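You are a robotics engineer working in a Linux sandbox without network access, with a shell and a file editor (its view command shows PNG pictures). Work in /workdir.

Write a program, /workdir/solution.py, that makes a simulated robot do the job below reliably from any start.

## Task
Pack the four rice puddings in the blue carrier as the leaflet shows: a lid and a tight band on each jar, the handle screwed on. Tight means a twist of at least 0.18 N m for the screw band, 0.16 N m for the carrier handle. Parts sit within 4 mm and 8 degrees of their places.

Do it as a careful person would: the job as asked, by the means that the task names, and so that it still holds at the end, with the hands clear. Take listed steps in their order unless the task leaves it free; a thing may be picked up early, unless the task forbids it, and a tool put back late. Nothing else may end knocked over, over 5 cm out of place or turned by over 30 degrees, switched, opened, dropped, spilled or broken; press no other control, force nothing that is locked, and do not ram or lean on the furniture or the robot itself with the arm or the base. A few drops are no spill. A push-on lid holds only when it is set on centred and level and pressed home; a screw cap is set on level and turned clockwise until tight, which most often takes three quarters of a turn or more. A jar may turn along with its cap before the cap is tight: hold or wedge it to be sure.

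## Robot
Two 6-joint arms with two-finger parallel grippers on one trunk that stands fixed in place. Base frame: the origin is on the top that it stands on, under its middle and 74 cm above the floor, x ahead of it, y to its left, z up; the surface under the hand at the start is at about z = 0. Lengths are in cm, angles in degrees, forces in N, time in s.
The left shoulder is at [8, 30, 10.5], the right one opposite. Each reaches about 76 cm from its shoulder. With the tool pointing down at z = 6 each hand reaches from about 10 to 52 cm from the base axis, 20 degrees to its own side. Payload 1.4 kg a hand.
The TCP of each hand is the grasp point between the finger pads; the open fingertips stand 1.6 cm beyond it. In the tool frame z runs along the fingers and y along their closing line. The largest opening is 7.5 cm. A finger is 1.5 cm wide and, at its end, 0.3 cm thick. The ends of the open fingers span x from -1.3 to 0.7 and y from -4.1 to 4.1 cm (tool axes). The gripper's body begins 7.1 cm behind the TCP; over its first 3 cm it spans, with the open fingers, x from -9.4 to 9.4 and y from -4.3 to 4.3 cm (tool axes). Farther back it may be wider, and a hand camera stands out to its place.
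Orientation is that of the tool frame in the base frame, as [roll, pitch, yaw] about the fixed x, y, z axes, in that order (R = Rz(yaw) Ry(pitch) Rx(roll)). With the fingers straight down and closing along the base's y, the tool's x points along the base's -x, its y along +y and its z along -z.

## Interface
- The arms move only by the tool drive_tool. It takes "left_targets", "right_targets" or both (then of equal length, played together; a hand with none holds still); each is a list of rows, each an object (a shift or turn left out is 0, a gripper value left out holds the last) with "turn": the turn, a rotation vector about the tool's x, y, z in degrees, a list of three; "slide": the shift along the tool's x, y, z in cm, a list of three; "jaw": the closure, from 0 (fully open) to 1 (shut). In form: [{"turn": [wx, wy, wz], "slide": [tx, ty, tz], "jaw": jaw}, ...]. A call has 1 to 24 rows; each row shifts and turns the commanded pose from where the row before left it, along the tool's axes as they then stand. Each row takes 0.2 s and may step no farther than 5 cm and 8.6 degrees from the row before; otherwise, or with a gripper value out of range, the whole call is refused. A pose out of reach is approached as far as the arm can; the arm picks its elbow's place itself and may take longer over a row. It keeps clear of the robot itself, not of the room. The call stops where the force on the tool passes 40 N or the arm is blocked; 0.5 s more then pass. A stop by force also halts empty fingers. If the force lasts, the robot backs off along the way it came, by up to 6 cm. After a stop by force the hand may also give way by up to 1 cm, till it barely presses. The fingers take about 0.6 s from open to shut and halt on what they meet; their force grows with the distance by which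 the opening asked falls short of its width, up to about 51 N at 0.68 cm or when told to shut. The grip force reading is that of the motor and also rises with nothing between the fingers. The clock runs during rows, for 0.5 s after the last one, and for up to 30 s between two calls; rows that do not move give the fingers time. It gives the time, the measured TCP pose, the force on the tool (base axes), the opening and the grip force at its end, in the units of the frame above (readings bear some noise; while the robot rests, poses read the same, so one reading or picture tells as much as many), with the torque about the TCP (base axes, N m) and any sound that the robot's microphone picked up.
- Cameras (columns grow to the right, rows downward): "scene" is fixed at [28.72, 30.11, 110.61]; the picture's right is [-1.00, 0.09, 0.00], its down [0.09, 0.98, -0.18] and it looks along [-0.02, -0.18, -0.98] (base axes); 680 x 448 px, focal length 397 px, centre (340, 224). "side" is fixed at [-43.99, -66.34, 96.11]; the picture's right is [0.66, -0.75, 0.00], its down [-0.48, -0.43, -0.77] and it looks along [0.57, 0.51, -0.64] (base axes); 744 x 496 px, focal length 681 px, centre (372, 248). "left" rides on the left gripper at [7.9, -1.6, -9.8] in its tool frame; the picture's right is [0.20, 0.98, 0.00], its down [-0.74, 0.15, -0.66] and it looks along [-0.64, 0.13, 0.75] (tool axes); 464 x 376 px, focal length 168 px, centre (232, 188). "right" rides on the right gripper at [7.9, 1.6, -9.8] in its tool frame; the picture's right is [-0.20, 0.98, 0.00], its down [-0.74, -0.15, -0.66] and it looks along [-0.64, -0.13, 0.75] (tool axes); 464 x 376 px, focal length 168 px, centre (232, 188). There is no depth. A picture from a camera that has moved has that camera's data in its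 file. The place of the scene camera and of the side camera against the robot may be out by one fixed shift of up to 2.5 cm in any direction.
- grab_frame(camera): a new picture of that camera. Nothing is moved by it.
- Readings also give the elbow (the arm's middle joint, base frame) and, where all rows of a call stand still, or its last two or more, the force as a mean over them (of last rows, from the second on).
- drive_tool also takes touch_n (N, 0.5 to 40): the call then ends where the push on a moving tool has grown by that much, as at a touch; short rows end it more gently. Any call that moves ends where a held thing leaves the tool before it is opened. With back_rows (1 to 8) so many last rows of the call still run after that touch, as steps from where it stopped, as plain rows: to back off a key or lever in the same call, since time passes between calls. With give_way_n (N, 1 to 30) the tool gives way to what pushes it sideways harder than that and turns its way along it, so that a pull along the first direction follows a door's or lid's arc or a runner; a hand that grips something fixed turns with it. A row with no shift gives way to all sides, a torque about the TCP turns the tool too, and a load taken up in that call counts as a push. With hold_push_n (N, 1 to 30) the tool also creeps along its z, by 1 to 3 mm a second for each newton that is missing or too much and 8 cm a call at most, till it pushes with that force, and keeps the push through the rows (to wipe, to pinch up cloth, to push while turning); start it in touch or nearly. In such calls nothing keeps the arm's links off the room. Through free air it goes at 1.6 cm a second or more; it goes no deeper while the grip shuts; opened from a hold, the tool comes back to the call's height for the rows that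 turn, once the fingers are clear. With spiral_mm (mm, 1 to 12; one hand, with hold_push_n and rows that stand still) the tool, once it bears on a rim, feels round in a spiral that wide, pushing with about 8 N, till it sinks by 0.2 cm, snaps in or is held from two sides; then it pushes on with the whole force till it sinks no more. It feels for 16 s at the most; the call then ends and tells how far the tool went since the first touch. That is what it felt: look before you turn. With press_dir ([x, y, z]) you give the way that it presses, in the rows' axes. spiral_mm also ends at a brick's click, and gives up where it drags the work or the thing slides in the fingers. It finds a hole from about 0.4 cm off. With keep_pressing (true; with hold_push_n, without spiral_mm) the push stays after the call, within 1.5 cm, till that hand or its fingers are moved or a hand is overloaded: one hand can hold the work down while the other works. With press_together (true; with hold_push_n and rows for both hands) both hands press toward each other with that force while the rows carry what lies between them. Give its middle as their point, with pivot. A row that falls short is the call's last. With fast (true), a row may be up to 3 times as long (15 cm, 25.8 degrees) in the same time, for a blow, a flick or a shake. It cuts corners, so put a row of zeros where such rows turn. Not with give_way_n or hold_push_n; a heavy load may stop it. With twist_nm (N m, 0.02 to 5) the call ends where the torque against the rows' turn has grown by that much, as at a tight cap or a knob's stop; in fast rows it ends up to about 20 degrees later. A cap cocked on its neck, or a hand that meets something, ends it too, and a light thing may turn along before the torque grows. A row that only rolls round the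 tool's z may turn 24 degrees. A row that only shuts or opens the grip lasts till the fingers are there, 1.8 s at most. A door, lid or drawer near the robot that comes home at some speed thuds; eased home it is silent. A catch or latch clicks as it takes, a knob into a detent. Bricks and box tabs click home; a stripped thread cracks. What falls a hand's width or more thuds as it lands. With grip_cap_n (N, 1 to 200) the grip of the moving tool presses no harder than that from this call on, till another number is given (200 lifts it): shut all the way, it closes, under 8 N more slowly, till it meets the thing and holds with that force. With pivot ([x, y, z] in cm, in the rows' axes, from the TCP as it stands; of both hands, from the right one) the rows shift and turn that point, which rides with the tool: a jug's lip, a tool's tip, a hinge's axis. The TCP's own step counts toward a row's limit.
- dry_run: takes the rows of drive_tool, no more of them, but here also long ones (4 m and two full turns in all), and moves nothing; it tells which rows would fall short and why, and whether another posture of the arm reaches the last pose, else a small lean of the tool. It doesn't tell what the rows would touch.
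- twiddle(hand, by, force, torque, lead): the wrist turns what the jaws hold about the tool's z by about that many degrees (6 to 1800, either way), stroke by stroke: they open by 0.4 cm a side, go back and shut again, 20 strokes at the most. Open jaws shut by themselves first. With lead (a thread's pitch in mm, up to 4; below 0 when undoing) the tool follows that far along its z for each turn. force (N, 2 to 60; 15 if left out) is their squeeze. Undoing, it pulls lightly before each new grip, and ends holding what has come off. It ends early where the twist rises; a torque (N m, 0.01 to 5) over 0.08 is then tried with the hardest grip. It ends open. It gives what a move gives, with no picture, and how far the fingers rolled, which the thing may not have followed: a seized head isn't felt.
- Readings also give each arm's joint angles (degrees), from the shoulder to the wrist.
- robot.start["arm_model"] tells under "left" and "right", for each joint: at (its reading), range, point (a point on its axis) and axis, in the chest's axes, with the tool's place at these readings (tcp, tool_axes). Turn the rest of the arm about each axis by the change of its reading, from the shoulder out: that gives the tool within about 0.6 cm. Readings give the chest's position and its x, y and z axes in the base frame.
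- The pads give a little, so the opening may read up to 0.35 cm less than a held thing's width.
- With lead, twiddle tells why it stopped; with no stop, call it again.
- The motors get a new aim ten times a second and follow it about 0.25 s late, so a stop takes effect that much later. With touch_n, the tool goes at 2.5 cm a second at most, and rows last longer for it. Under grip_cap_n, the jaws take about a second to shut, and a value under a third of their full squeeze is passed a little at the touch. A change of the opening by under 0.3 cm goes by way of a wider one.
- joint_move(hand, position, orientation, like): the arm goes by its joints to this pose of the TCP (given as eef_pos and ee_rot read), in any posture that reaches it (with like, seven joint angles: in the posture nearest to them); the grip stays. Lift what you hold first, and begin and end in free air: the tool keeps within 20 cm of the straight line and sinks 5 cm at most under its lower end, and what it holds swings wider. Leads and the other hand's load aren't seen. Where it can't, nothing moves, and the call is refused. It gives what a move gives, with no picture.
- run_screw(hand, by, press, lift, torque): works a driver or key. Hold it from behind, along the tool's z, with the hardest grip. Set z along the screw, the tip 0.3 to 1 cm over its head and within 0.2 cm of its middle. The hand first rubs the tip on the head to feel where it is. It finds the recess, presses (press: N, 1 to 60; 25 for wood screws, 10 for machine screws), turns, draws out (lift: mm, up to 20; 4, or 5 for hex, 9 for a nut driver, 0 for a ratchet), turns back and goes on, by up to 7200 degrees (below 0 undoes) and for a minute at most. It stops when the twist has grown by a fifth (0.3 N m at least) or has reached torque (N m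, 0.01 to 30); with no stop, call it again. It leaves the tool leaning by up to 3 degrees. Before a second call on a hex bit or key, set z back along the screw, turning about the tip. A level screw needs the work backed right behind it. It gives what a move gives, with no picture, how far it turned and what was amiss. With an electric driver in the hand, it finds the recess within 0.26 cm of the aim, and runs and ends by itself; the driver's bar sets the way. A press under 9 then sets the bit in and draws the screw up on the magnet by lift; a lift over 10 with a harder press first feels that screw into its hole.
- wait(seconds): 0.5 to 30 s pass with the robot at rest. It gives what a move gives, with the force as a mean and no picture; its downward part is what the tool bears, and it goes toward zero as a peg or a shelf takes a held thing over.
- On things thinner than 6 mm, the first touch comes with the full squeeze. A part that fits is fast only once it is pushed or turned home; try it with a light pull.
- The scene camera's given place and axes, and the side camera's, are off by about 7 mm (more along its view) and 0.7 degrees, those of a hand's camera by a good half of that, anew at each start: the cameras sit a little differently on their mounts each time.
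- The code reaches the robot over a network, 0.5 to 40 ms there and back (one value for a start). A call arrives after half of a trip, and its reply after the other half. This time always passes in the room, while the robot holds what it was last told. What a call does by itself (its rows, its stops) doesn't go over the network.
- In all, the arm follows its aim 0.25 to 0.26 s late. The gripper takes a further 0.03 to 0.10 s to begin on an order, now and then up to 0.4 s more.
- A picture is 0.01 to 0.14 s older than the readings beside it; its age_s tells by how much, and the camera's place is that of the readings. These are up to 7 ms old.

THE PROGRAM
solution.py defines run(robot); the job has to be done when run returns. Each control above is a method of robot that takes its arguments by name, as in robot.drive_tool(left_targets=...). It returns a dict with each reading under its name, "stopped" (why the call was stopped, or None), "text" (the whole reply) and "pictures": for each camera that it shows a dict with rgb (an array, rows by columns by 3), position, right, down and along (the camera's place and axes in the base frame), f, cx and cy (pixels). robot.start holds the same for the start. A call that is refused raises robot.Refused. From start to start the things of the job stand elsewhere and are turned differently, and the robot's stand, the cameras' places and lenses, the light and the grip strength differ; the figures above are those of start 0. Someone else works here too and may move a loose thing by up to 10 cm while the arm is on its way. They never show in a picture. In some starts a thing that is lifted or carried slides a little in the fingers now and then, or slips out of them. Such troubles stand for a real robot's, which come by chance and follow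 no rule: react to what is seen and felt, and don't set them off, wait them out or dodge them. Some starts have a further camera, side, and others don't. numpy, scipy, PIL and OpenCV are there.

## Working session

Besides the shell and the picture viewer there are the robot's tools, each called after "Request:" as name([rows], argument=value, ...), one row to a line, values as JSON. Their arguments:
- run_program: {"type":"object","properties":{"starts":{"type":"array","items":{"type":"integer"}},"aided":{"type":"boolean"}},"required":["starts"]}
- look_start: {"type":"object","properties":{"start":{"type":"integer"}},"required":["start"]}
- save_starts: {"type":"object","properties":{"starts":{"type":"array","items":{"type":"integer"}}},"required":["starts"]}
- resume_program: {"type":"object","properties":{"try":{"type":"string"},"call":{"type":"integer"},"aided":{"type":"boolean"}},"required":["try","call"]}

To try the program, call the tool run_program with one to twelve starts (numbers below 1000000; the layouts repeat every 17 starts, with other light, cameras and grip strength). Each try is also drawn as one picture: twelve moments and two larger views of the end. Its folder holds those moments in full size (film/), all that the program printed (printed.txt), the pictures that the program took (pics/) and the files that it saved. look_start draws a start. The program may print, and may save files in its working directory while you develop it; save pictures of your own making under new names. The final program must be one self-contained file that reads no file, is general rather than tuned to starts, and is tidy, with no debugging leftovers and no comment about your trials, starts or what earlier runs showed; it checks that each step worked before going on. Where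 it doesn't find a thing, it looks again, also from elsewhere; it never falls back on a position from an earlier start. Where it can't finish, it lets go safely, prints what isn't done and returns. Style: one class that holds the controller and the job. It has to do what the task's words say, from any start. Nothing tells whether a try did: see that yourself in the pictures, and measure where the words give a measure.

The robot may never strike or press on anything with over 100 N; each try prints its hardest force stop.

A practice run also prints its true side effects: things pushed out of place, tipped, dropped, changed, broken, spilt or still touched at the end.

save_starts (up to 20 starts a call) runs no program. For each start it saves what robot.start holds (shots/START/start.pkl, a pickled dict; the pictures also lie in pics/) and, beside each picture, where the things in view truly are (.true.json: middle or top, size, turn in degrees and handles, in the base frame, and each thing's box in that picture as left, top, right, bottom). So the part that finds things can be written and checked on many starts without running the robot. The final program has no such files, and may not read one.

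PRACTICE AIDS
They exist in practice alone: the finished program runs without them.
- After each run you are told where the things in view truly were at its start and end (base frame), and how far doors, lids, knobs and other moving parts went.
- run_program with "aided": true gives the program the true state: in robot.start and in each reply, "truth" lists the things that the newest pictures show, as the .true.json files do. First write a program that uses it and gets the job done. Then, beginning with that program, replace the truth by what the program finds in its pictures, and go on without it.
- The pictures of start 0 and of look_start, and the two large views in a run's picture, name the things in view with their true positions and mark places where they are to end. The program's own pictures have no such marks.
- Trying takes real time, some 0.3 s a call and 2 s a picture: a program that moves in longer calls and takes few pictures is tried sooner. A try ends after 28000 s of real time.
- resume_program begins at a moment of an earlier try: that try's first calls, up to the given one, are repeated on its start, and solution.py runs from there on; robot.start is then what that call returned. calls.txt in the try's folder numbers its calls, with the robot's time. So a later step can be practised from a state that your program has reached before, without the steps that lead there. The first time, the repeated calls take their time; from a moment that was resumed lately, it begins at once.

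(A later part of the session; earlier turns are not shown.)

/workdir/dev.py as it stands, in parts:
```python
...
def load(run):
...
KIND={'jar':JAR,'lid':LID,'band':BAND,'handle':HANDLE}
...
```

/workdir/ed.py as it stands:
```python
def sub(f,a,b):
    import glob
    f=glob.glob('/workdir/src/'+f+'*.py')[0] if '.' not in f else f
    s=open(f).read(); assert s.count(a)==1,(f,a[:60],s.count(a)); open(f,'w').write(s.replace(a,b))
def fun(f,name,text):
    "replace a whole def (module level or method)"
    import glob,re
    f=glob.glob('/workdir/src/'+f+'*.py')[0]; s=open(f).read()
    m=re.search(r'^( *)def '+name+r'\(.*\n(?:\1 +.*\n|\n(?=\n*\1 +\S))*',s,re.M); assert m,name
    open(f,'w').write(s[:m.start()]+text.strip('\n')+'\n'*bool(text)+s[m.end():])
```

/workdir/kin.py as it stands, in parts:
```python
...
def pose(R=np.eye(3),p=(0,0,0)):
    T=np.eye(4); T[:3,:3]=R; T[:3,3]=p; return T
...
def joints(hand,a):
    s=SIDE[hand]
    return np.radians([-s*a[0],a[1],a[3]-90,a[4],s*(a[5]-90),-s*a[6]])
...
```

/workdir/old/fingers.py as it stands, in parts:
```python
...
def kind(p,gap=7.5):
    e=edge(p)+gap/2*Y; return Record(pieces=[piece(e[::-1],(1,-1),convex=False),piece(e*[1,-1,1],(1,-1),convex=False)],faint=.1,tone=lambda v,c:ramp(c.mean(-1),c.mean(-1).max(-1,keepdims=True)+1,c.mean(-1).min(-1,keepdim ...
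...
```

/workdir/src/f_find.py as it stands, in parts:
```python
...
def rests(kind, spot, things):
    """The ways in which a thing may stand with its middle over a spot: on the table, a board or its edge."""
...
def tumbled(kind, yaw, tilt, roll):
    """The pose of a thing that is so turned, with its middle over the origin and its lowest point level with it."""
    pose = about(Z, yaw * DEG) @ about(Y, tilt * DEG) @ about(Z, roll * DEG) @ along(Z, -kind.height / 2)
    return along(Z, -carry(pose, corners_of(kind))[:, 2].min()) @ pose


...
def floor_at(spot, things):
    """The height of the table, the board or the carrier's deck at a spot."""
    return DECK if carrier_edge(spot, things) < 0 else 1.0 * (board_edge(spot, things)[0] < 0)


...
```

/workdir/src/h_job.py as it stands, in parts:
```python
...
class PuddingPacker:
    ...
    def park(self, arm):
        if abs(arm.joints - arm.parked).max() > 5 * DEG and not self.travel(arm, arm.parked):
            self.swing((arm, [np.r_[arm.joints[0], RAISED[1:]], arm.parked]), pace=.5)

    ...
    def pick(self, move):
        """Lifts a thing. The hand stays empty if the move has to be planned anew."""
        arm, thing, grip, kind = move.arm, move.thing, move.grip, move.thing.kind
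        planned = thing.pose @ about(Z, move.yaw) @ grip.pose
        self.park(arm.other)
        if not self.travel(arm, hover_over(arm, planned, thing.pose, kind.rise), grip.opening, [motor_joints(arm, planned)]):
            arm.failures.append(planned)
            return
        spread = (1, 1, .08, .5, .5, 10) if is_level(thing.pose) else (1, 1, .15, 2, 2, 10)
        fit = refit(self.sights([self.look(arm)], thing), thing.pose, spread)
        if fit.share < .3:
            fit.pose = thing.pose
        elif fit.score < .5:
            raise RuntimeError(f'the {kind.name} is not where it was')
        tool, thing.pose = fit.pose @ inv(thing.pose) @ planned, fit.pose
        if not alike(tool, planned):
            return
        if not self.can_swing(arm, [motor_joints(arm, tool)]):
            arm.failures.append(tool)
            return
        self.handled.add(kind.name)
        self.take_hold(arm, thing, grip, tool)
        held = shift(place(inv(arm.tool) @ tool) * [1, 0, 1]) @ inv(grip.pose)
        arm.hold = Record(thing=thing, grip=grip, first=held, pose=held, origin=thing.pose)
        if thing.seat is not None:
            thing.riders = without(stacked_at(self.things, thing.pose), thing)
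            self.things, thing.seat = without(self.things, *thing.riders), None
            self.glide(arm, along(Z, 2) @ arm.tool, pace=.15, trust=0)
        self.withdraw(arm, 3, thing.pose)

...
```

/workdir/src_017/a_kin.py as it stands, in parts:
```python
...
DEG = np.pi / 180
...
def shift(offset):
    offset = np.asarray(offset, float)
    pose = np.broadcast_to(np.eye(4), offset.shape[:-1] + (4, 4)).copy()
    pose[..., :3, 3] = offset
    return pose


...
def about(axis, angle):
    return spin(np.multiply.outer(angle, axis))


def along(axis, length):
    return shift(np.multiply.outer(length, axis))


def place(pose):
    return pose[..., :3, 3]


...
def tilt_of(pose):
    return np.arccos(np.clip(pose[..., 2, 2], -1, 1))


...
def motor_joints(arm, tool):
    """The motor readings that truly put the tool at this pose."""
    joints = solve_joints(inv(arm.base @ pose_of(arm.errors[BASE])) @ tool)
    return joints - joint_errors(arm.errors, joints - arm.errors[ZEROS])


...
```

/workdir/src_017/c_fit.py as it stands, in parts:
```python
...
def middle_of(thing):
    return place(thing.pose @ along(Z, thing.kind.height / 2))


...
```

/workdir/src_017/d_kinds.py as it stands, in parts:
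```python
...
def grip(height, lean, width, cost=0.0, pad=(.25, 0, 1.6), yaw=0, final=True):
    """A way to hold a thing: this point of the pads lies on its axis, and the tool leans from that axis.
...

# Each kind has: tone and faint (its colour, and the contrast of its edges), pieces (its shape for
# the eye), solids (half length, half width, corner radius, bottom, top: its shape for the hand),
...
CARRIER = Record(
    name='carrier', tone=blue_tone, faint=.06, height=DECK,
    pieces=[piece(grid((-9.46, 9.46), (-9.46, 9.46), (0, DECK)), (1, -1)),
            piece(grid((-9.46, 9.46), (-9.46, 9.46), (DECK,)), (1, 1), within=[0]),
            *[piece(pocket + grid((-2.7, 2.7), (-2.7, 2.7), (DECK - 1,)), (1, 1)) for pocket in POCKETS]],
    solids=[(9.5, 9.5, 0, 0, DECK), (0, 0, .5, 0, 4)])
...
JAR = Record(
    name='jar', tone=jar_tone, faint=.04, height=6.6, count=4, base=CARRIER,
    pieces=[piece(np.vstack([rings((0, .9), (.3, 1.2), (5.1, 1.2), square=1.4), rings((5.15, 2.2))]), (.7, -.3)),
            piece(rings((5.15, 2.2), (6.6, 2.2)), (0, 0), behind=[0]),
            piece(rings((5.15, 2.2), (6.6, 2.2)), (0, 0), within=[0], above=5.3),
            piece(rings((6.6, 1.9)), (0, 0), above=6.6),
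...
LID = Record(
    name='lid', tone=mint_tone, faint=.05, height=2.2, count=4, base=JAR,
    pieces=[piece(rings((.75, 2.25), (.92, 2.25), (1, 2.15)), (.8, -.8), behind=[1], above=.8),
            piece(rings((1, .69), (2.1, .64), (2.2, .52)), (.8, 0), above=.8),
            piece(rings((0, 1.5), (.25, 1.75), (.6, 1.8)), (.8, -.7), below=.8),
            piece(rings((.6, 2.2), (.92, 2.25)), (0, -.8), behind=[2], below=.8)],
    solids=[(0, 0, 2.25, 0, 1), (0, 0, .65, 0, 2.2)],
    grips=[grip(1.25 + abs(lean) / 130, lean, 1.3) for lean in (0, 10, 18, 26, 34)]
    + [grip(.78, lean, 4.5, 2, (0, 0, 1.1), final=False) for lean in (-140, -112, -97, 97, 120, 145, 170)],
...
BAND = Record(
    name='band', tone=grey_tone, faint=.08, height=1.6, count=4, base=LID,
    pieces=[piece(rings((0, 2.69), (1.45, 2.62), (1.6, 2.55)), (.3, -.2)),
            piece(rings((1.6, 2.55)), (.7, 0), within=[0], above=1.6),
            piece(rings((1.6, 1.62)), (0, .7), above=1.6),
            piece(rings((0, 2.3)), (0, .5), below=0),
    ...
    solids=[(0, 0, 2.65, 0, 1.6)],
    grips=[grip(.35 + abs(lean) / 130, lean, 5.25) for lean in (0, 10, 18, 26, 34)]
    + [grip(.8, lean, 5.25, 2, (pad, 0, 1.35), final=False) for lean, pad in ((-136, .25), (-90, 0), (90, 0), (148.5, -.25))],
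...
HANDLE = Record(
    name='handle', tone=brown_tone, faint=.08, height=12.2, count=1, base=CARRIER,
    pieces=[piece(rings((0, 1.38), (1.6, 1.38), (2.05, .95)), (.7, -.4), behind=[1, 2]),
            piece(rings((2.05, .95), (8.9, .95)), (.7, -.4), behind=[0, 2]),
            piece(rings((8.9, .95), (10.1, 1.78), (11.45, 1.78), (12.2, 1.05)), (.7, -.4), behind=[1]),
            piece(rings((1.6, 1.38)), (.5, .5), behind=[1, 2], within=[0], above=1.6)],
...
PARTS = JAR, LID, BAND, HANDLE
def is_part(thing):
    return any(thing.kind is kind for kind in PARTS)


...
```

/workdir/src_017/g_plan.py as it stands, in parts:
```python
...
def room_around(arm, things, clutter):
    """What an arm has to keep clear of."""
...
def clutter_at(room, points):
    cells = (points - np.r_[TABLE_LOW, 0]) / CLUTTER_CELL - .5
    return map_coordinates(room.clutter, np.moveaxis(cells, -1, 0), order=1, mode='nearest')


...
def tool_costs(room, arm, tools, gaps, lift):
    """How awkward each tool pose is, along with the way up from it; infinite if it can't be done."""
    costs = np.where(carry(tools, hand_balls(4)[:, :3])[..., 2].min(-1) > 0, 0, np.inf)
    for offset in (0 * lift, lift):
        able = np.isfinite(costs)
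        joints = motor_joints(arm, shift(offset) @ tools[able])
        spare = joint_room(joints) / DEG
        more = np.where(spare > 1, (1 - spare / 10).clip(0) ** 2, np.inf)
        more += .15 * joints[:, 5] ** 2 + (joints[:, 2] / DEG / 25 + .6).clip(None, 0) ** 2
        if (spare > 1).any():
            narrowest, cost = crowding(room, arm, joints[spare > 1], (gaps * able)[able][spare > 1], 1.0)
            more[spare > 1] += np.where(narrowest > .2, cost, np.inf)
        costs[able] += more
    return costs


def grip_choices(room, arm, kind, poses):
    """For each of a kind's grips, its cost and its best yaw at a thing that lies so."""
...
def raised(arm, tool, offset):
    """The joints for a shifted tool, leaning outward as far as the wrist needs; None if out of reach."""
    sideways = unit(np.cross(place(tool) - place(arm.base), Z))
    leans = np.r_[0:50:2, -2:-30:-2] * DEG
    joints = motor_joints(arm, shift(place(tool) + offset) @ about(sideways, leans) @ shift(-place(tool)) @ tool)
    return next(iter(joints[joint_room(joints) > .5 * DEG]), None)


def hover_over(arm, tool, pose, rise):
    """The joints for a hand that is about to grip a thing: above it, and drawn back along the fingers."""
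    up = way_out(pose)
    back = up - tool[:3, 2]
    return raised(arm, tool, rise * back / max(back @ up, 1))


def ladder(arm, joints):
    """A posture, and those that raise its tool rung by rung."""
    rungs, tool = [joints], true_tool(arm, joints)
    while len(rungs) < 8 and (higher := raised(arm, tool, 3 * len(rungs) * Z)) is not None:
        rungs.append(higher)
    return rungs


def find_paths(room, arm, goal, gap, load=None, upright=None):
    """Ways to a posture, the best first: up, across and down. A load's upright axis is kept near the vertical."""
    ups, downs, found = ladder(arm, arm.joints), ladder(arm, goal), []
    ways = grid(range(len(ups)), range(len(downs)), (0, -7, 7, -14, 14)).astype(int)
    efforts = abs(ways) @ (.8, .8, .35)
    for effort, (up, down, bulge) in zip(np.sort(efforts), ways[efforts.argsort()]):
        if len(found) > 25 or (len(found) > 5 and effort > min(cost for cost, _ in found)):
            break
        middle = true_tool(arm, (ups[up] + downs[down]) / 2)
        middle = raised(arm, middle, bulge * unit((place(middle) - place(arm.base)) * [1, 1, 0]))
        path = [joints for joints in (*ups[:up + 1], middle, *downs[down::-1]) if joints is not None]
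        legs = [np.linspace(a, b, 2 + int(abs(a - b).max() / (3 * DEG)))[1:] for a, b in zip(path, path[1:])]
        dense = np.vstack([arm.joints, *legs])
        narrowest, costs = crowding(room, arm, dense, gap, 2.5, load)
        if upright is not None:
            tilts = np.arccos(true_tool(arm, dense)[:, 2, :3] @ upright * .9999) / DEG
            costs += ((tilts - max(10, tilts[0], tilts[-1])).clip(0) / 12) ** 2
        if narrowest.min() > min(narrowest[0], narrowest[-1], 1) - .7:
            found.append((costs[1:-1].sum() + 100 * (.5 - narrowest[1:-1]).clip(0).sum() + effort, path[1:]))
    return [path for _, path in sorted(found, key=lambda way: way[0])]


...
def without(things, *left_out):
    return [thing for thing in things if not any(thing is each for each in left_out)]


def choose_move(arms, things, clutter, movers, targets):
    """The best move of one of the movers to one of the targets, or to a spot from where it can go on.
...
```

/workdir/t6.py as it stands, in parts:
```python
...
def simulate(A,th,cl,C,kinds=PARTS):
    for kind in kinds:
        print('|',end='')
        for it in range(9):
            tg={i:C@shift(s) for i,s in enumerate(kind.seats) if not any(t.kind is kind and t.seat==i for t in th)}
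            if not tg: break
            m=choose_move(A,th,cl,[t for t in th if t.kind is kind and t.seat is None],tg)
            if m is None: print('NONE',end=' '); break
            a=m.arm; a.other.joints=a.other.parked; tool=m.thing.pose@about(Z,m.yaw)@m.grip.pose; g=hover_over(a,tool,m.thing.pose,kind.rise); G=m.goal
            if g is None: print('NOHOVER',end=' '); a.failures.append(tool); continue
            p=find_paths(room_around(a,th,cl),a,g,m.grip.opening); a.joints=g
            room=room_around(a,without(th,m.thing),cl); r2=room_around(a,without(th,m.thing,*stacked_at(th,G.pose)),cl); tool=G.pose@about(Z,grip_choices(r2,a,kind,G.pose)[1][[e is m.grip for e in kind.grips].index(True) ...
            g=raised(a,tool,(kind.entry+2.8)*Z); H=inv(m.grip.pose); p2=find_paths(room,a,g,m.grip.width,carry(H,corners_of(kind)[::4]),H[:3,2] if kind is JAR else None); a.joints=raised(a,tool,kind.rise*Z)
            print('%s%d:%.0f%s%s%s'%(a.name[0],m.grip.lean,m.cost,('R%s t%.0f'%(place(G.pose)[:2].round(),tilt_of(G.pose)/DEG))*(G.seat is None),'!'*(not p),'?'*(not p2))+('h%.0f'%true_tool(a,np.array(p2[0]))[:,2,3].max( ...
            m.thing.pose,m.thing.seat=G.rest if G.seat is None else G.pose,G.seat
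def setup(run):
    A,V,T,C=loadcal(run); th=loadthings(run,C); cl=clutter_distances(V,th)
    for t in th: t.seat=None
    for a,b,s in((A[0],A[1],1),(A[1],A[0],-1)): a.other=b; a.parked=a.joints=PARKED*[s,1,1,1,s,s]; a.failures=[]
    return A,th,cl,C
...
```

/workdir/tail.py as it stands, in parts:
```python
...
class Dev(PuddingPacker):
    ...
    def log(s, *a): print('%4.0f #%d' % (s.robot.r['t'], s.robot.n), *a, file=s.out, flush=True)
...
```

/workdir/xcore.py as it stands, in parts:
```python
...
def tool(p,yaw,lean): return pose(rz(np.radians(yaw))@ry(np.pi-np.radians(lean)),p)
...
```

View /workdir/v/a.png

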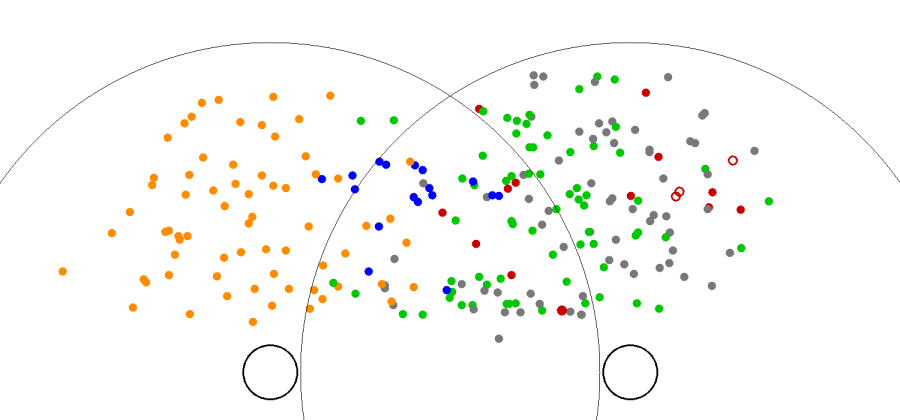

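```bash
cd /workdir && cat > t48.py <<'E'
"planner fuzz: t48.py SEED N"
from t6 import *
import io,contextlib
rng=np.random.default_rng(int(sys.argv[1])); S={}
for it in range(int(sys.argv[2])):
    s=rng.integers(12)
    if s not in S: A,th,cl,C=setup(f'009_start{s}'); S[s]=A,th,cl,C
    A,th0,cl,C=S[s]
    for a in A: a.joints=a.parked; a.failures=[]
    th=[t for t in th0 if not is_part(t)]; room=room_around(A[0],th,cl)
    for t in sorted([t for t in th0 if is_part(t)],key=lambda t:t.kind is not HANDLE):
        for _ in range(500):
            a=rng.uniform(0,6.3); p=middle_of(t)*[1,1,0]+rng.uniform(0,10)*np.array([np.cos(a),np.sin(a),0]); d=[norm((p-place(x.base))[:2]) for x in A]
            lying=t.kind is HANDLE and rng.random()<.6
            P=shift(p+floor_at(p,[Record(pose=C,kind=CARRIER)]+th)*Z)@tumbled(HANDLE,rng.uniform(0,360),87,0) if lying else (lambda R:R[rng.integers(len(R))] if t.kind is not HANDLE else R[0])(rests(t.kind,p,th))@about(Z,rng.uniform(0,6.3))
            ends=[p]+[place(P),place(P@along(Z,12))]*lying
            if 9<min(d)<51 and 11<p[0]<56 and norm((p-place(C))[:2])>14.5 and all(abs(place(inv(C)@shift(e))[:2]).max()>12.5 for e in ends) and clutter_at(room,np.array(ends)+2*Z).min()>2.5 and all(norm((e-p)[:2])>(8 if t.kind is JAR else 6.5) for o in th if is_part(o) for e in (middle_of(o),place(o.pose@along(Z,o.kind.height*.8)),place(o.pose@along(Z,o.kind.height*.2)))): break
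        else: P=t.pose
        th.append(Record(kind=t.kind,pose=P,seat=None))
    f=io.StringIO(); start=[(t.kind.name,t.pose) for t in th]
    with contextlib.redirect_stdout(f): simulate(A,th,cl,C)
    o=f.getvalue(); left=[(t.kind.name,middle_of(t)[:2].round().tolist(),round(tilt_of(t.pose)/DEG),(t.pose[:2,2]).round(1).tolist()) for t in th if is_part(t) and t.seat is None]
    if left or '!' in o or '?' in o: print(it,s,left,[x for x in o.split('|') if any(c in x for c in'!?N')],flush=True); pickle.dump((s,start),open(f'fall/fuzz_{sys.argv[1]}_{it}.fz','wb'))
print('done',it+1)
E
(timeout 560 python t48.py 1 40 > o1.txt 2>&1 &  timeout 560 python t48.py 2 40 > o2.txt 2>&1; wait); cat o1.txt o2.txt | cut -c1-330
```

```text
2 4 [] ['r-65:9R[ 16. -45.] t0 r48:3! ']
5 7 [] ['l-65:7R[16. 12.] t0? l24:0 ']
7 10 [('lid', [54.0, -16.0], 23, [0.4, -0.0])] ['r18:0 l26:0 r34:4 NONE ']
14 0 [] ['r-65:8R[ 16. -42.] t0 r32:1! ']
20 0 [] ['r-65:8R[ 16. -42.] t0 r32:1! ']
27 9 [] ['r-65:7R[ 16. -45.] t0 r32:1! ']
30 4 [] ['r-65:9R[ 16. -45.] t0 r48:3! ']
done 40
8 10 [('lid', [55.0, -27.0], 23, [0.4, -0.0])] ['r18:0 l26:0 r34:1 NONE ']
13 4 [] ['r-65:11R[ 16. -45.] t0 r48:3! ']
18 8 [('band', [15.0, -32.0], 23, [0.0, -0.4])] ['r18:0 r26:0 l18:1 NONE ', 'r-65:8R[ 22. -24.] t0 r32:1! ']
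21 7 [] ['l-65:7R[16. 12.] t0? l24:0 ']
22 11 [('band', [16.0, -28.0], 13, [-0.2, -0.0])] ['r18:0 r26:0 r26:1 NONE ']
26 8 [('band', [15.0, -28.0], 0, [0.0, 0.0])] ['r18:0 r26:1 l18:1 NONE ']
done 40
```

```bash
cd /workdir && cat > t49.py <<'E'
from t6 import *
A,th,cl,C=setup('009_start8'); cl=cl*0+20; a=A[1]; rooms=[room_around(x,[],cl) for x in A]
for kind,h,w in((LID,1.25,1.3),(BAND,.35,5.25)):
    kind.grips=[grip(h+abs(l)/130,l,w,pad=(.25 if l>=0 else -.35,0,1.6)) for l in(-45,-40,-35,-28,-20,-10,0,10,18,26,34,42,48,55,62)]
    for x,y,tilt,yaw in [(6+r*np.cos(b),-30+r*np.sin(b),0,0) for b in(0,.9) for r in(8,9,10,11,12,13)]+[(16,-28,13,180),(18,-28,23,180),(15,-32,23,-90),(54,-16,23,0),(55,-27,23,0),(57,-27,27,0),(60,-30,0,0),(63,-30,0,0)]:
        P=shift([x,y,0])@tumbled(kind,yaw,tilt,0); print(kind.name,round(x),round(y),'r%.0f'%np.hypot(x-6,y+30),tilt,yaw,[' '.join('%d:%.0f'%(g.lean,c) for g,c in zip(kind.grips,grip_choices(r,b,kind,P)[0]) if c<40) for r,b in zip(rooms,A)])
E
python t49.py
```

```text
lid 14 -30 r8 0 0 ['', '-35:4']
lid 15 -30 r9 0 0 ['', '-35:2 -28:2 -20:3 -10:4']
lid 16 -30 r10 0 0 ['48:3', '-35:0 -28:1 -20:1 -10:2 0:2']
lid 17 -30 r11 0 0 ['42:7 48:1', '-35:0 -28:0 -20:0 -10:0 0:1 10:2 18:4 26:5']
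lid 18 -30 r12 0 0 ['42:2 48:0', '-35:0 -28:0 -20:0 -10:0 0:0 10:0 18:1 26:2 34:3 42:5']
lid 19 -30 r13 0 0 ['42:3 48:0', '-35:0 -28:0 -20:0 -10:0 0:0 10:0 18:0 26:1 34:1 42:2 48:5']
lid 11 -24 r8 0 0 ['48:1', '']
lid 12 -23 r9 0 0 ['42:2 48:0', '-28:4 -20:3']
lid 12 -22 r10 0 0 ['-35:2 42:0 48:0', '-35:2 -28:1 -20:1 -10:3 0:4']
lid 13 -21 r11 0 0 ['-35:2 34:1 42:0 48:0', '-35:0 -28:0 -20:0 -10:1 0:1 10:2 18:4 26:5 34:6']
lid 13 -21 r12 0 0 ['-35:1 -28:2 34:0 42:0 48:0', '-35:0 -28:0 -20:0 -10:0 0:0 10:1 18:1 26:2 34:3 42:5']
lid 14 -20 r13 0 0 ['-35:1 -28:1 26:1 34:0 42:0 48:0', '-35:0 -28:0 -20:0 -10:0 0:0 10:0 18:0 26:1 34:1 42:2 48:5']
lid 16 -28 r10 13 180 ['55:2', '-45:4']
lid 18 -28 r12 23 180 ['55:2 62:1', '-45:3']
lid 15 -32 r9 23 -90 ['', '-45:0 -40:0 -35:0 -28:0 -20:0 -10:1 0:1 10:3 18:4']
lid 54 -16 r50 23 0 ['', '34:6 42:1 48:0 55:0 62:0']
lid 55 -27 r49 23 0 ['', '-45:3 -40:4 34:4 42:1 48:0 55:0 62:0']
lid 57 -27 r51 27 0 ['', '42:5 48:1 55:0 62:0']
lid 60 -30 r54 0 0 ['', '-35:1 -28:2 -20:3 26:1 34:0 42:0 48:0']
lid 63 -30 r57 0 0 ['', '-35:4 -28:6 26:6 34:1 42:0 48:0']
band 14 -30 r8 0 0 ['', '']
band 15 -30 r9 0 0 ['', '']
band 16 -30 r10 0 0 ['', '-28:2 -20:3 -10:4']
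band 17 -30 r11 0 0 ['', '-28:1 -20:1 -10:2 0:4 10:5 18:5']
band 18 -30 r12 0 0 ['42:8', '-28:0 -20:1 -10:1 0:2 10:3 18:3 26:4']
band 19 -30 r13 0 0 ['42:3', '-28:0 -20:0 -10:1 0:1 10:1 18:2 26:2 34:4']
band 11 -24 r8 0 0 ['', '']
band 12 -23 r9 0 0 ['42:4', '']
band 12 -22 r10 0 0 ['42:1', '-28:4 -20:3']
band 13 -21 r11 0 0 ['34:1 42:1', '-28:2 -20:1 -10:3 0:5']
band 13 -21 r12 0 0 ['-28:2 34:0 42:0', '-28:1 -20:1 -10:1 0:3 10:5 18:3']
band 14 -20 r13 0 0 ['-28:2 26:1 34:0 42:0', '-28:0 -20:0 -10:1 0:1 10:1 18:2 26:3 34:5']
band 16 -28 r10 13 180 ['55:3', '-45:4']
band 18 -28 r12 23 180 ['-45:4 55:2 62:1', '-45:3']
band 15 -32 r9 23 -90 ['', '-45:4 -40:3 -35:2 -28:2 -20:2 -10:3 0:5']
band 54 -16 r50 23 0 ['', '-45:5 34:5 42:1 48:0 55:0 62:0']
band 55 -27 r49 23 0 ['', '-40:4 34:4 42:0 48:0 55:0 62:0']
band 57 -27 r51 27 0 ['', '42:4 48:1 55:0 62:0']
band 60 -30 r54 0 0 ['', '-28:2 -20:4 -10:8 26:1 34:0 42:0']
band 63 -30 r57 0 0 ['', '-28:6 26:5 34:1 42:0']
```

```bash
cd /workdir && python - <<'E'
from ed import *
sub('d',"""# Each kind has: tone""",'''def tip_grips(height, width):
    """Ways to hold a flat thing with the very tips of the fingers. Those that lean far serve in awkward places."""
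    return [grip(height + abs(lean) / 130, lean, width, pad=(.25 if lean >= 0 else -.35, 0, 1.6), final=0 <= lean < 40)
            for lean in (-45, -28, -15, 0, 10, 18, 26, 34, 43, 55)]


# Each kind has: tone''')
sub('d',"[grip(1.25 + abs(lean) / 130, lean, 1.3) for lean in (0, 10, 18, 26, 34)]","tip_grips(1.25, 1.3)")
sub('d',"[grip(.35 + abs(lean) / 130, lean, 5.25) for lean in (0, 10, 18, 26, 34)]","tip_grips(.35, 5.25)")
sub('t6.py',"a.joints=raised(a,tool,kind.rise*Z)","q=hover_over(a,tool,np.eye(4),kind.rise); a.joints=q if q is not None else motor_joints(a,tool); print('NOOUT '*(q is None)+'NOPARK '*(G.seat is None and not find_paths(room_around(a,without(th,m.thing)+[Record(kind=kind,pose=G.rest)],cl),a,a.parked,m.grip.opening)),end='')")
E
(timeout 570 python t48.py 1 45 > o1.txt 2>&1 &  timeout 570 python t48.py 2 45 > o2.txt 2>&1; wait); cat o1.txt o2.txt | cut -c1-330
```

```text
2 4 [] ['r-65:9R[ 16. -45.] t0 r48:3! ']
5 7 [] ['NOPARK l-65:7R[16. 12.] t0? l24:0 ']
14 0 [] ['r-65:8R[ 16. -42.] t0 r32:1! ']
20 0 [] ['r-65:8R[ 16. -42.] t0 r32:1! ']
27 9 [] ['NOOUT NOPARK r-65:7R[ 16. -45.] t0 r32:1! ']
30 4 [] ['r-65:9R[ 16. -45.] t0 r48:3! ']
done 45
13 4 [] ['r-65:11R[ 16. -45.] t0 r48:3! ']
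18 8 [] ['NOOUT NOPARK r-65:8R[ 22. -24.] t0 r32:1! ']
21 7 [] ['NOPARK l-65:7R[16. 12.] t0? l24:0 ']
22 11 [('band', [16.0, -28.0], 13, [-0.2, -0.0])] ['r18:0 r26:0 r26:1 NONE ']
26 8 [('band', [15.0, -28.0], 0, [0.0, 0.0])] ['r18:0 r26:1 l18:1 NONE ']
done 45
```

```bash
cd /workdir && cat > t50.py <<'E'
from t6 import *
for name in sys.argv[1:]:
    s,start=pickle.load(open(f'fall/fuzz_{name}.fz','rb')); A,_,cl,C=setup(f'009_start{s}')
    th=[Record(kind=KIND[k],pose=p,seat=None) for k,p in start if k in('carrier','board','handle')]+[Record(kind=k,pose=C@shift(x),seat=i) for k in PARTS[:3] for i,x in enumerate(k.seats)]
    h=[t for t in th if t.kind is HANDLE]; tg={0:C@shift(HANDLE.seats[0])}; m=choose_move(A,th,cl,h,tg); a=m.arm; G=m.goal; kind=HANDLE
    r2=room_around(a,without(th,m.thing),cl); tool=G.pose@about(Z,grip_choices(r2,a,kind,G.pose)[1][[e is m.grip for e in kind.grips].index(True)])@m.grip.pose
    print(name,a.name,m.grip.lean,'put',place(tool),'z',tool[:3,2],(motor_joints(a,tool)/DEG).round()); q=hover_over(a,tool,np.eye(4),kind.rise); print(' out',None if q is None else (q/DEG).round())
    a.joints=q if q is not None else motor_joints(a,tool); print(' ladder',[(j/DEG).round().tolist() for j in ladder(a,a.joints)][1:])
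    h[0].pose=G.rest; m=choose_move(A,th,cl,h,tg); tool=m.thing.pose@about(Z,m.yaw)@m.grip.pose; g=hover_over(m.arm,tool,m.thing.pose,kind.rise); print(' goal',m.arm.name,(g/DEG).round(),len(ladder(a,g)), len(find_paths(room_around(a,th,cl),a,a.parked,4.2)))
E
python t50.py 1_2 1_5 1_27 2_18
```

```text
1_2 right -65 put [ 15.27 -45.05   7.75] z [ 0.9   0.06 -0.42] [-117.   14.   53.   68.   51.   38.]
 out [-123.   10.   46.   84.   47.   32.]
 ladder []
 goal right [-17. -34.  38.  79. -47.  83.] 1 13
1_5 left -65 put [15.3  12.2   7.75] z [ 0.87 -0.25 -0.42] [-116.   -3.   65.   46.   62.   70.]
 out [-125.   -4.   56.   71.   57.   53.]
 ladder [[-125.0, -9.0, 52.0, 80.0, 57.0, 54.0]]
 goal left [-59. -29.  30.  62.  -2.   5.] 8 0
1_27 right -65 put [ 15.27 -45.05   7.75] z [ 0.9   0.06 -0.42] [-116.   14.   54.   73.   52.   36.]
 out None
 ladder [[-116.0, 8.0, 52.0, 81.0, 52.0, 37.0]]
 goal right [-37. -34.  35.  78. -29.  60.] 5 0
2_18 right -65 put [ 21.44 -23.54   8.75] z [ 0.7  -0.58 -0.42] [ 82.  10.  54.  73. -48. -38.]
 out None
 ladder [[82.0, 4.0, 52.0, 82.0, -49.0, -38.0]]
 goal right [ 39. -34.  32.  78. -26.  58.] 4 0
```

```bash
cd /workdir && cat > t51.py <<'E'
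import pickle,glob,numpy as np
np.set_printoptions(precision=0,suppress=True,linewidth=200)
Q=[]
for f in glob.glob('runs/01[58]_start*/calls.pkl'):
    c,m=pickle.load(open(f,'rb'))
    for x in m:
        if x['by']=='withdraw':
            q=np.degrees(x['q0'])*([1,1,1,1,1,1] if x['arm']=='left' else [-1,1,1,1,-1,-1]); Q.append(q)
            if abs(q[0])>88 or abs(q[4])>45: print(f[5:16],x['n'],x['arm'],q,x['gap'])
Q=np.array(Q); print(len(Q)); print(np.percentile(Q,[0,1,10,50,90,99,100],axis=0))
E
sed -i "s/x\['by'\]=='withdraw'/x['k'].get('pace')==.3/" t51.py; python t51.py
```

```text
018_start43 455 left [-17.  30. -11.  80. -45. 103.] 6.97
015_start20 485 left [-26.  15.  45.  52. -63. -66.] 4.18
018_start37 448 left [-24.  -1.  63.  24. -65. -95.] 4.19
627
[[ -84.  -44.  -54.    8.  -65. -113.]
 [ -80.  -35.  -39.   14.  -38. -109.]
 [ -66.  -13.  -28.   29.  -21.  -89.]
 [ -35.   21.    2.   50.    1.   -4.]
 [  16.   38.   46.   80.   23.   75.]
 [  61.   46.   61.   84.   34.  110.]
 [  80.   55.   64.   85.   45.  113.]]
```

```bash
cd /workdir && python - <<'E'
from ed import *
sub('g',"""        more += .15 * joints[:, 5] ** 2 + (joints[:, 2] / DEG / 25 + .6).clip(None, 0) ** 2
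""","""        swing, _, elbow, _, _, roll = joints.T / DEG
        more += ((abs(swing) - 80).clip(0) / 15) ** 2 + ((-15 - elbow).clip(0) / 25) ** 2 + (roll / 148) ** 2
""")
sub('g',"(0, -7, 7, -14, 14)).astype(int)\n    efforts = abs(ways) @ (.8, .8, .35)\n    for effort, (up, down, bulge) in","(0, -7, 7, -14, 14), (0, 8)).astype(int)\n    efforts = abs(ways) @ (.8, .8, .35, .6)\n    for effort, (up, down, bulge, arch) in")
sub('g',"* [1, 1, 0]))\n        path =","* [1, 1, 0]) + arch * Z)\n        path =")
sub('h',"""            arm.failures.append(planned)
            return
""","""            arm.failures.append(planned)
            return self.park(arm)
""")
E
rm fall/*.fz; (timeout 570 python t48.py 1 45 > o1.txt 2>&1 &  timeout 570 python t48.py 2 45 > o2.txt 2>&1; wait); cat o1.txt o2.txt | cut -c1-330
```

```text
2 4 [] ['r-65:9R[ 16. -45.] t0 r48:3! ']
30 4 [] ['r-65:9R[ 16. -45.] t0 r48:3! ']
done 45
18 8 [] ['NOOUT r-65:8R[ 22. -24.] t0 r32:1! ']
22 11 [('band', [16.0, -28.0], 13, [-0.2, -0.0])] ['r18:0 r26:0 r26:1 NONE ']
26 8 [('band', [15.0, -28.0], 0, [0.0, 0.0])] ['r18:0 r26:1 l18:1 NONE ']
done 45
```

```bash
cd /workdir && python - <<'E'
from ed import *
sub('h',"            return self.park(arm)\n","            self.park(arm)\n            return\n")
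E
cat > t52.py <<'E'
"things that changed place without having been picked"
import pickle,glob,numpy as np,sys
for run in sorted(glob.glob('runs/01[458]_start*')):
    f=open(run+'/views.pkl','rb'); known=[]; first=True; L=[l.split() for l in open(run+'/log.txt')]; picks=[(int(w[1][1:]),w[3]) for w in L if w[2]=='PICK']; last={}
    while True:
        try: v=pickle.load(f)
        except EOFError: break
        C=[np.array(t['centre']) for t in v['truth'] if t['name']=='jar carrier']
        if C: c0=C[0]
        for t in v['truth']:
            c=np.array(t['centre']); m=[i for i,(n,p) in enumerate(known) if n==t['name'] and np.linalg.norm(p-c)<1.2]
            if not m:
                known.append((t['name'],c))
                if v['n']>picks[0][0] and v['by'] in('pick','screw','tour','<listcomp>') and np.linalg.norm((c-c0)[:2])>9: print(run[5:],v['n'],v['by'],t['name'],c,t['tilt'],'last pick',[p for p in picks if p[0]<v['n']][-1])
E
python t52.py
```

```text
014_start0 455 tour carrier handle [47.6  7.6  2.1] 84 last pick (431, 'handle')Traceback (most recent call last):
  File "/workdir/t52.py", line 14, in <module>
    if v['n']>picks[0][0] and v['by'] in('pick','screw','tour','<listcomp>') and np.linalg.norm((c-c0)[:2])>9: print(run[5:],v['n'],v['by'],t['name'],c,t['tilt'],'last pick',[p for p in picks if p[0]<v['n']][-1])
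                                                                                                                                                        ~^^^^^^^^
KeyError: 'tilt'
```

```bash
cd /workdir && sed -i "s/t\['tilt'\]/t.get('tilt')/" t52.py && python t52.py | grep -v napkin
```

```text
014_start0 455 tour carrier handle [47.6  7.6  2.1] 84 last pick (431, 'handle')
014_start0 458 tour little slow cooker cord [ 52.8 -63.8   1.7] None last pick (431, 'handle')
014_start11 445 pick little slow cooker cord [ 52.8 -73.8   1.7] None last pick (440, 'handle')
014_start7 85 pick pudding jar [41.6 53.9  4.3] 0 last pick (82, 'jar')
014_start7 90 tour pudding jar [43.4 55.5  4.3] 0 last pick (82, 'jar')
014_start7 90 tour left lid clip [ 18.5 -61.    9.3] None last pick (82, 'jar')
014_start8 164 pick pudding jar [22.2 -9.2  4.3] 0 last pick (159, 'jar')
014_start8 445 pick little slow cooker cord [ 47.8 -63.8   1.7] None last pick (440, 'handle')
014_start9 434 pick screw band [ 16.4 -16.9   0.8] 0 last pick (431, 'band')
015_start18 175 pick pudding jar [17.1  8.9  3.3] 0 last pick (170, 'jar')
015_start20 212 pick pudding jar lid [ 34.5 -25.7   2.1] 0 last pick (209, 'lid')
015_start25 164 tour pudding jar [21.6 36.7  4.3] 0 last pick (139, 'jar')
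015_start25 170 tour little slow cooker cord [ 47.8 -63.8   1.7] None last pick (139, 'jar')
018_start35 177 pick pudding jar [16.8  8.2  3.3] 0 last pick (172, 'jar')
018_start35 569 tour daisy pitcher [ 22.5 -69.8   6. ] 0 last pick (482, 'handle')
018_start36 230 pick pudding jar lid [ 30.2 -19.7   2.1] 0 last pick (227, 'lid')
018_start41 249 pick pudding jar lid [19.6 26.2  1.1] 0 last pick (244, 'lid')
018_start41 254 tour pudding jar lid [20.  27.5  1.1] 0 last pick (244, 'lid')
018_start42 166 pick pudding jar [22.  44.8  4.3] 0 last pick (163, 'jar')
018_start43 205 pick pudding jar lid [ 34.2 -12.4   2.1] 0 last pick (200, 'lid')
018_start44 107 pick pudding jar [39.7 34.1  4.3] 0 last pick (102, 'jar')
```

```bash
cd /workdir && awk 'length>120 {print FILENAME":"FNR": "$0}' src/*.py | sed 's/^src.//'
```

```text
c_fit.py:97:     scaled = np.block([[turn, np.cross(place(local), turn.T).T], [0 * turn, turn]]) / (spread * ERROR_UNITS[BASE])[:, None]
d_kinds.py:74: # tumbles (its tilts after a fall; it may be laid down at the first), footing (the edge on which it rocks, and how far it safely may),
d_kinds.py:124:     + [grip(.8, lean, 5.25, 2, (pad, 0, 1.35), final=False) for lean, pad in ((-136, .25), (-90, 0), (90, 0), (148.5, -.25))],
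d_kinds.py:137:        for height, lean in ((7.3, -105), (7.3, -90), (7.3, -75), (7.3, -65), (6.5, 73), (4.4, 73), (4.4, 85), (4.4, 100),
e_cal.py:35:     return best_rectangle((votes + .05) / (sum(seen) + .1 * len(views)), points, (9.8, 9.8), np.arange(0, 90, 5) * DEG)[1]
e_cal.py:100:     joints = joints[(sees(view, seen).sum(1) >= 8) & (norm(seen[:, 4] - place(view.eye), axis=1) < 38) & (tools[:, 2, 2] < -.6)]
f_find.py:36:     return (cv2.filter2D(edges.real, -1, stencil.real) + cv2.filter2D(edges.imag, -1, stencil.imag)) / abs(stencil).sum()
f_find.py:97:     for spot in [middle_of(thing) * [1, 1, 0] for thing in found if thing.score < .72] + list(peaks(np.max(votes, 0), 3)):
f_find.py:181:     sight = sight_of(view, kind, [other for other in in_front(view, place(last), others) if middle_of(other)[2] > last[2, 3]])
f_find.py:217:         seen, empty = seen + sees(view, points), empty + sees(view, points, view.open * (blue < -.11) * (red < -.85 * blue))
g_plan.py:13:     solids += [(thing.pose @ along(Y, peg), (0, 0, .4, 0, 2)) for thing in things if thing.kind is BOARD for peg in (-9, 9)]
g_plan.py:59:     clear, pinch = (clutter_at(room, centres) - radii).min(1), clutter_at(room, centres[:, [0, len(FINGER_BALLS)]].mean(1))
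g_plan.py:77:     return [{'slide': step[:3].tolist(), 'turn': (step[3:] / DEG).tolist()} for step in step_of(inv(poses[:-1]) @ poses[1:])]
g_plan.py:175:         if abs(outside) > 4.5 and 18 < norm(spot - place(arm.base)) < 55 and all(norm(spot - other) > 5.5 for other in spots):
g_plan.py:219:         moves = [Record(cost=costs.min(), arm=arm, thing=thing, grip=kind.grips[costs.argmin()], yaw=yaws[costs.argmin()], goal=goal)
g_plan.py:229:     picks = [(arm, thing, choices(arm, thing.pose, thing, *stacked_at(things, thing.pose))) for arm in arms for thing in movers]
g_plan.py:230:     seats = [(arm, Record(seat=seat, pose=pose), surcharge(arm, pose) + choices(arm, pose @ along(Z, kind.travel), *stacked_at(things, pose))[0])
h_job.py:134:                       centre=np.array([picture['cx'], picture['cy']]) - .5, joints=arm.joints, play=arm.play, gap=arm.gap)
h_job.py:253:                     found += find_all(views, kind, self.things, [*seats, *fallen_guesses(views, kind, self.things, found)])
h_job.py:290:         if not self.travel(arm, hover_over(arm, planned, thing.pose, kind.rise), grip.opening, [motor_joints(arm, planned)]):
h_job.py:347:             if self.glide(arm, along(Z, height) @ tool, pace=.1, touch_n=25) or arm.tool[2, 3] > tool[2, 3] + height + .8:
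h_job.py:407:         costs = tool_costs(room, arm, poses[:, None] @ about(Z, kind.yaws) @ inv(hold.pose), hold.grip.opening, 2 * Z).min(1)
h_job.py:415:         moves = (choose_move(self.arms, self.things, self.clutter, [neighbours[i]], {}) for i in np.argsort(gaps) if gaps[i] < 12)
h_job.py:419:         """Moves one loose thing to a free seat, or a step nearer to it. What has strayed onto the carrier goes first."""
h_job.py:423:         move = movers and (choose_move(self.arms, self.things, self.clutter, movers, targets) or self.make_way(movers[0]))
h_job.py:454:                 options += [(min(len(yaws), 32) - 3 * grip.cost + 3 * at_hand, arm, grip, yaws[0])] if len(yaws) > 4 else []
h_job.py:470:             self.follow(arm, shift(place(thing.pose)) @ about(Z, np.linspace(start - turned, start, 400)) @ grip.pose, trust=.4)
h_job.py:517:         """Works through the kinds in the leaflet's order. Each step takes some of its kind's patience, a setback more."""
```

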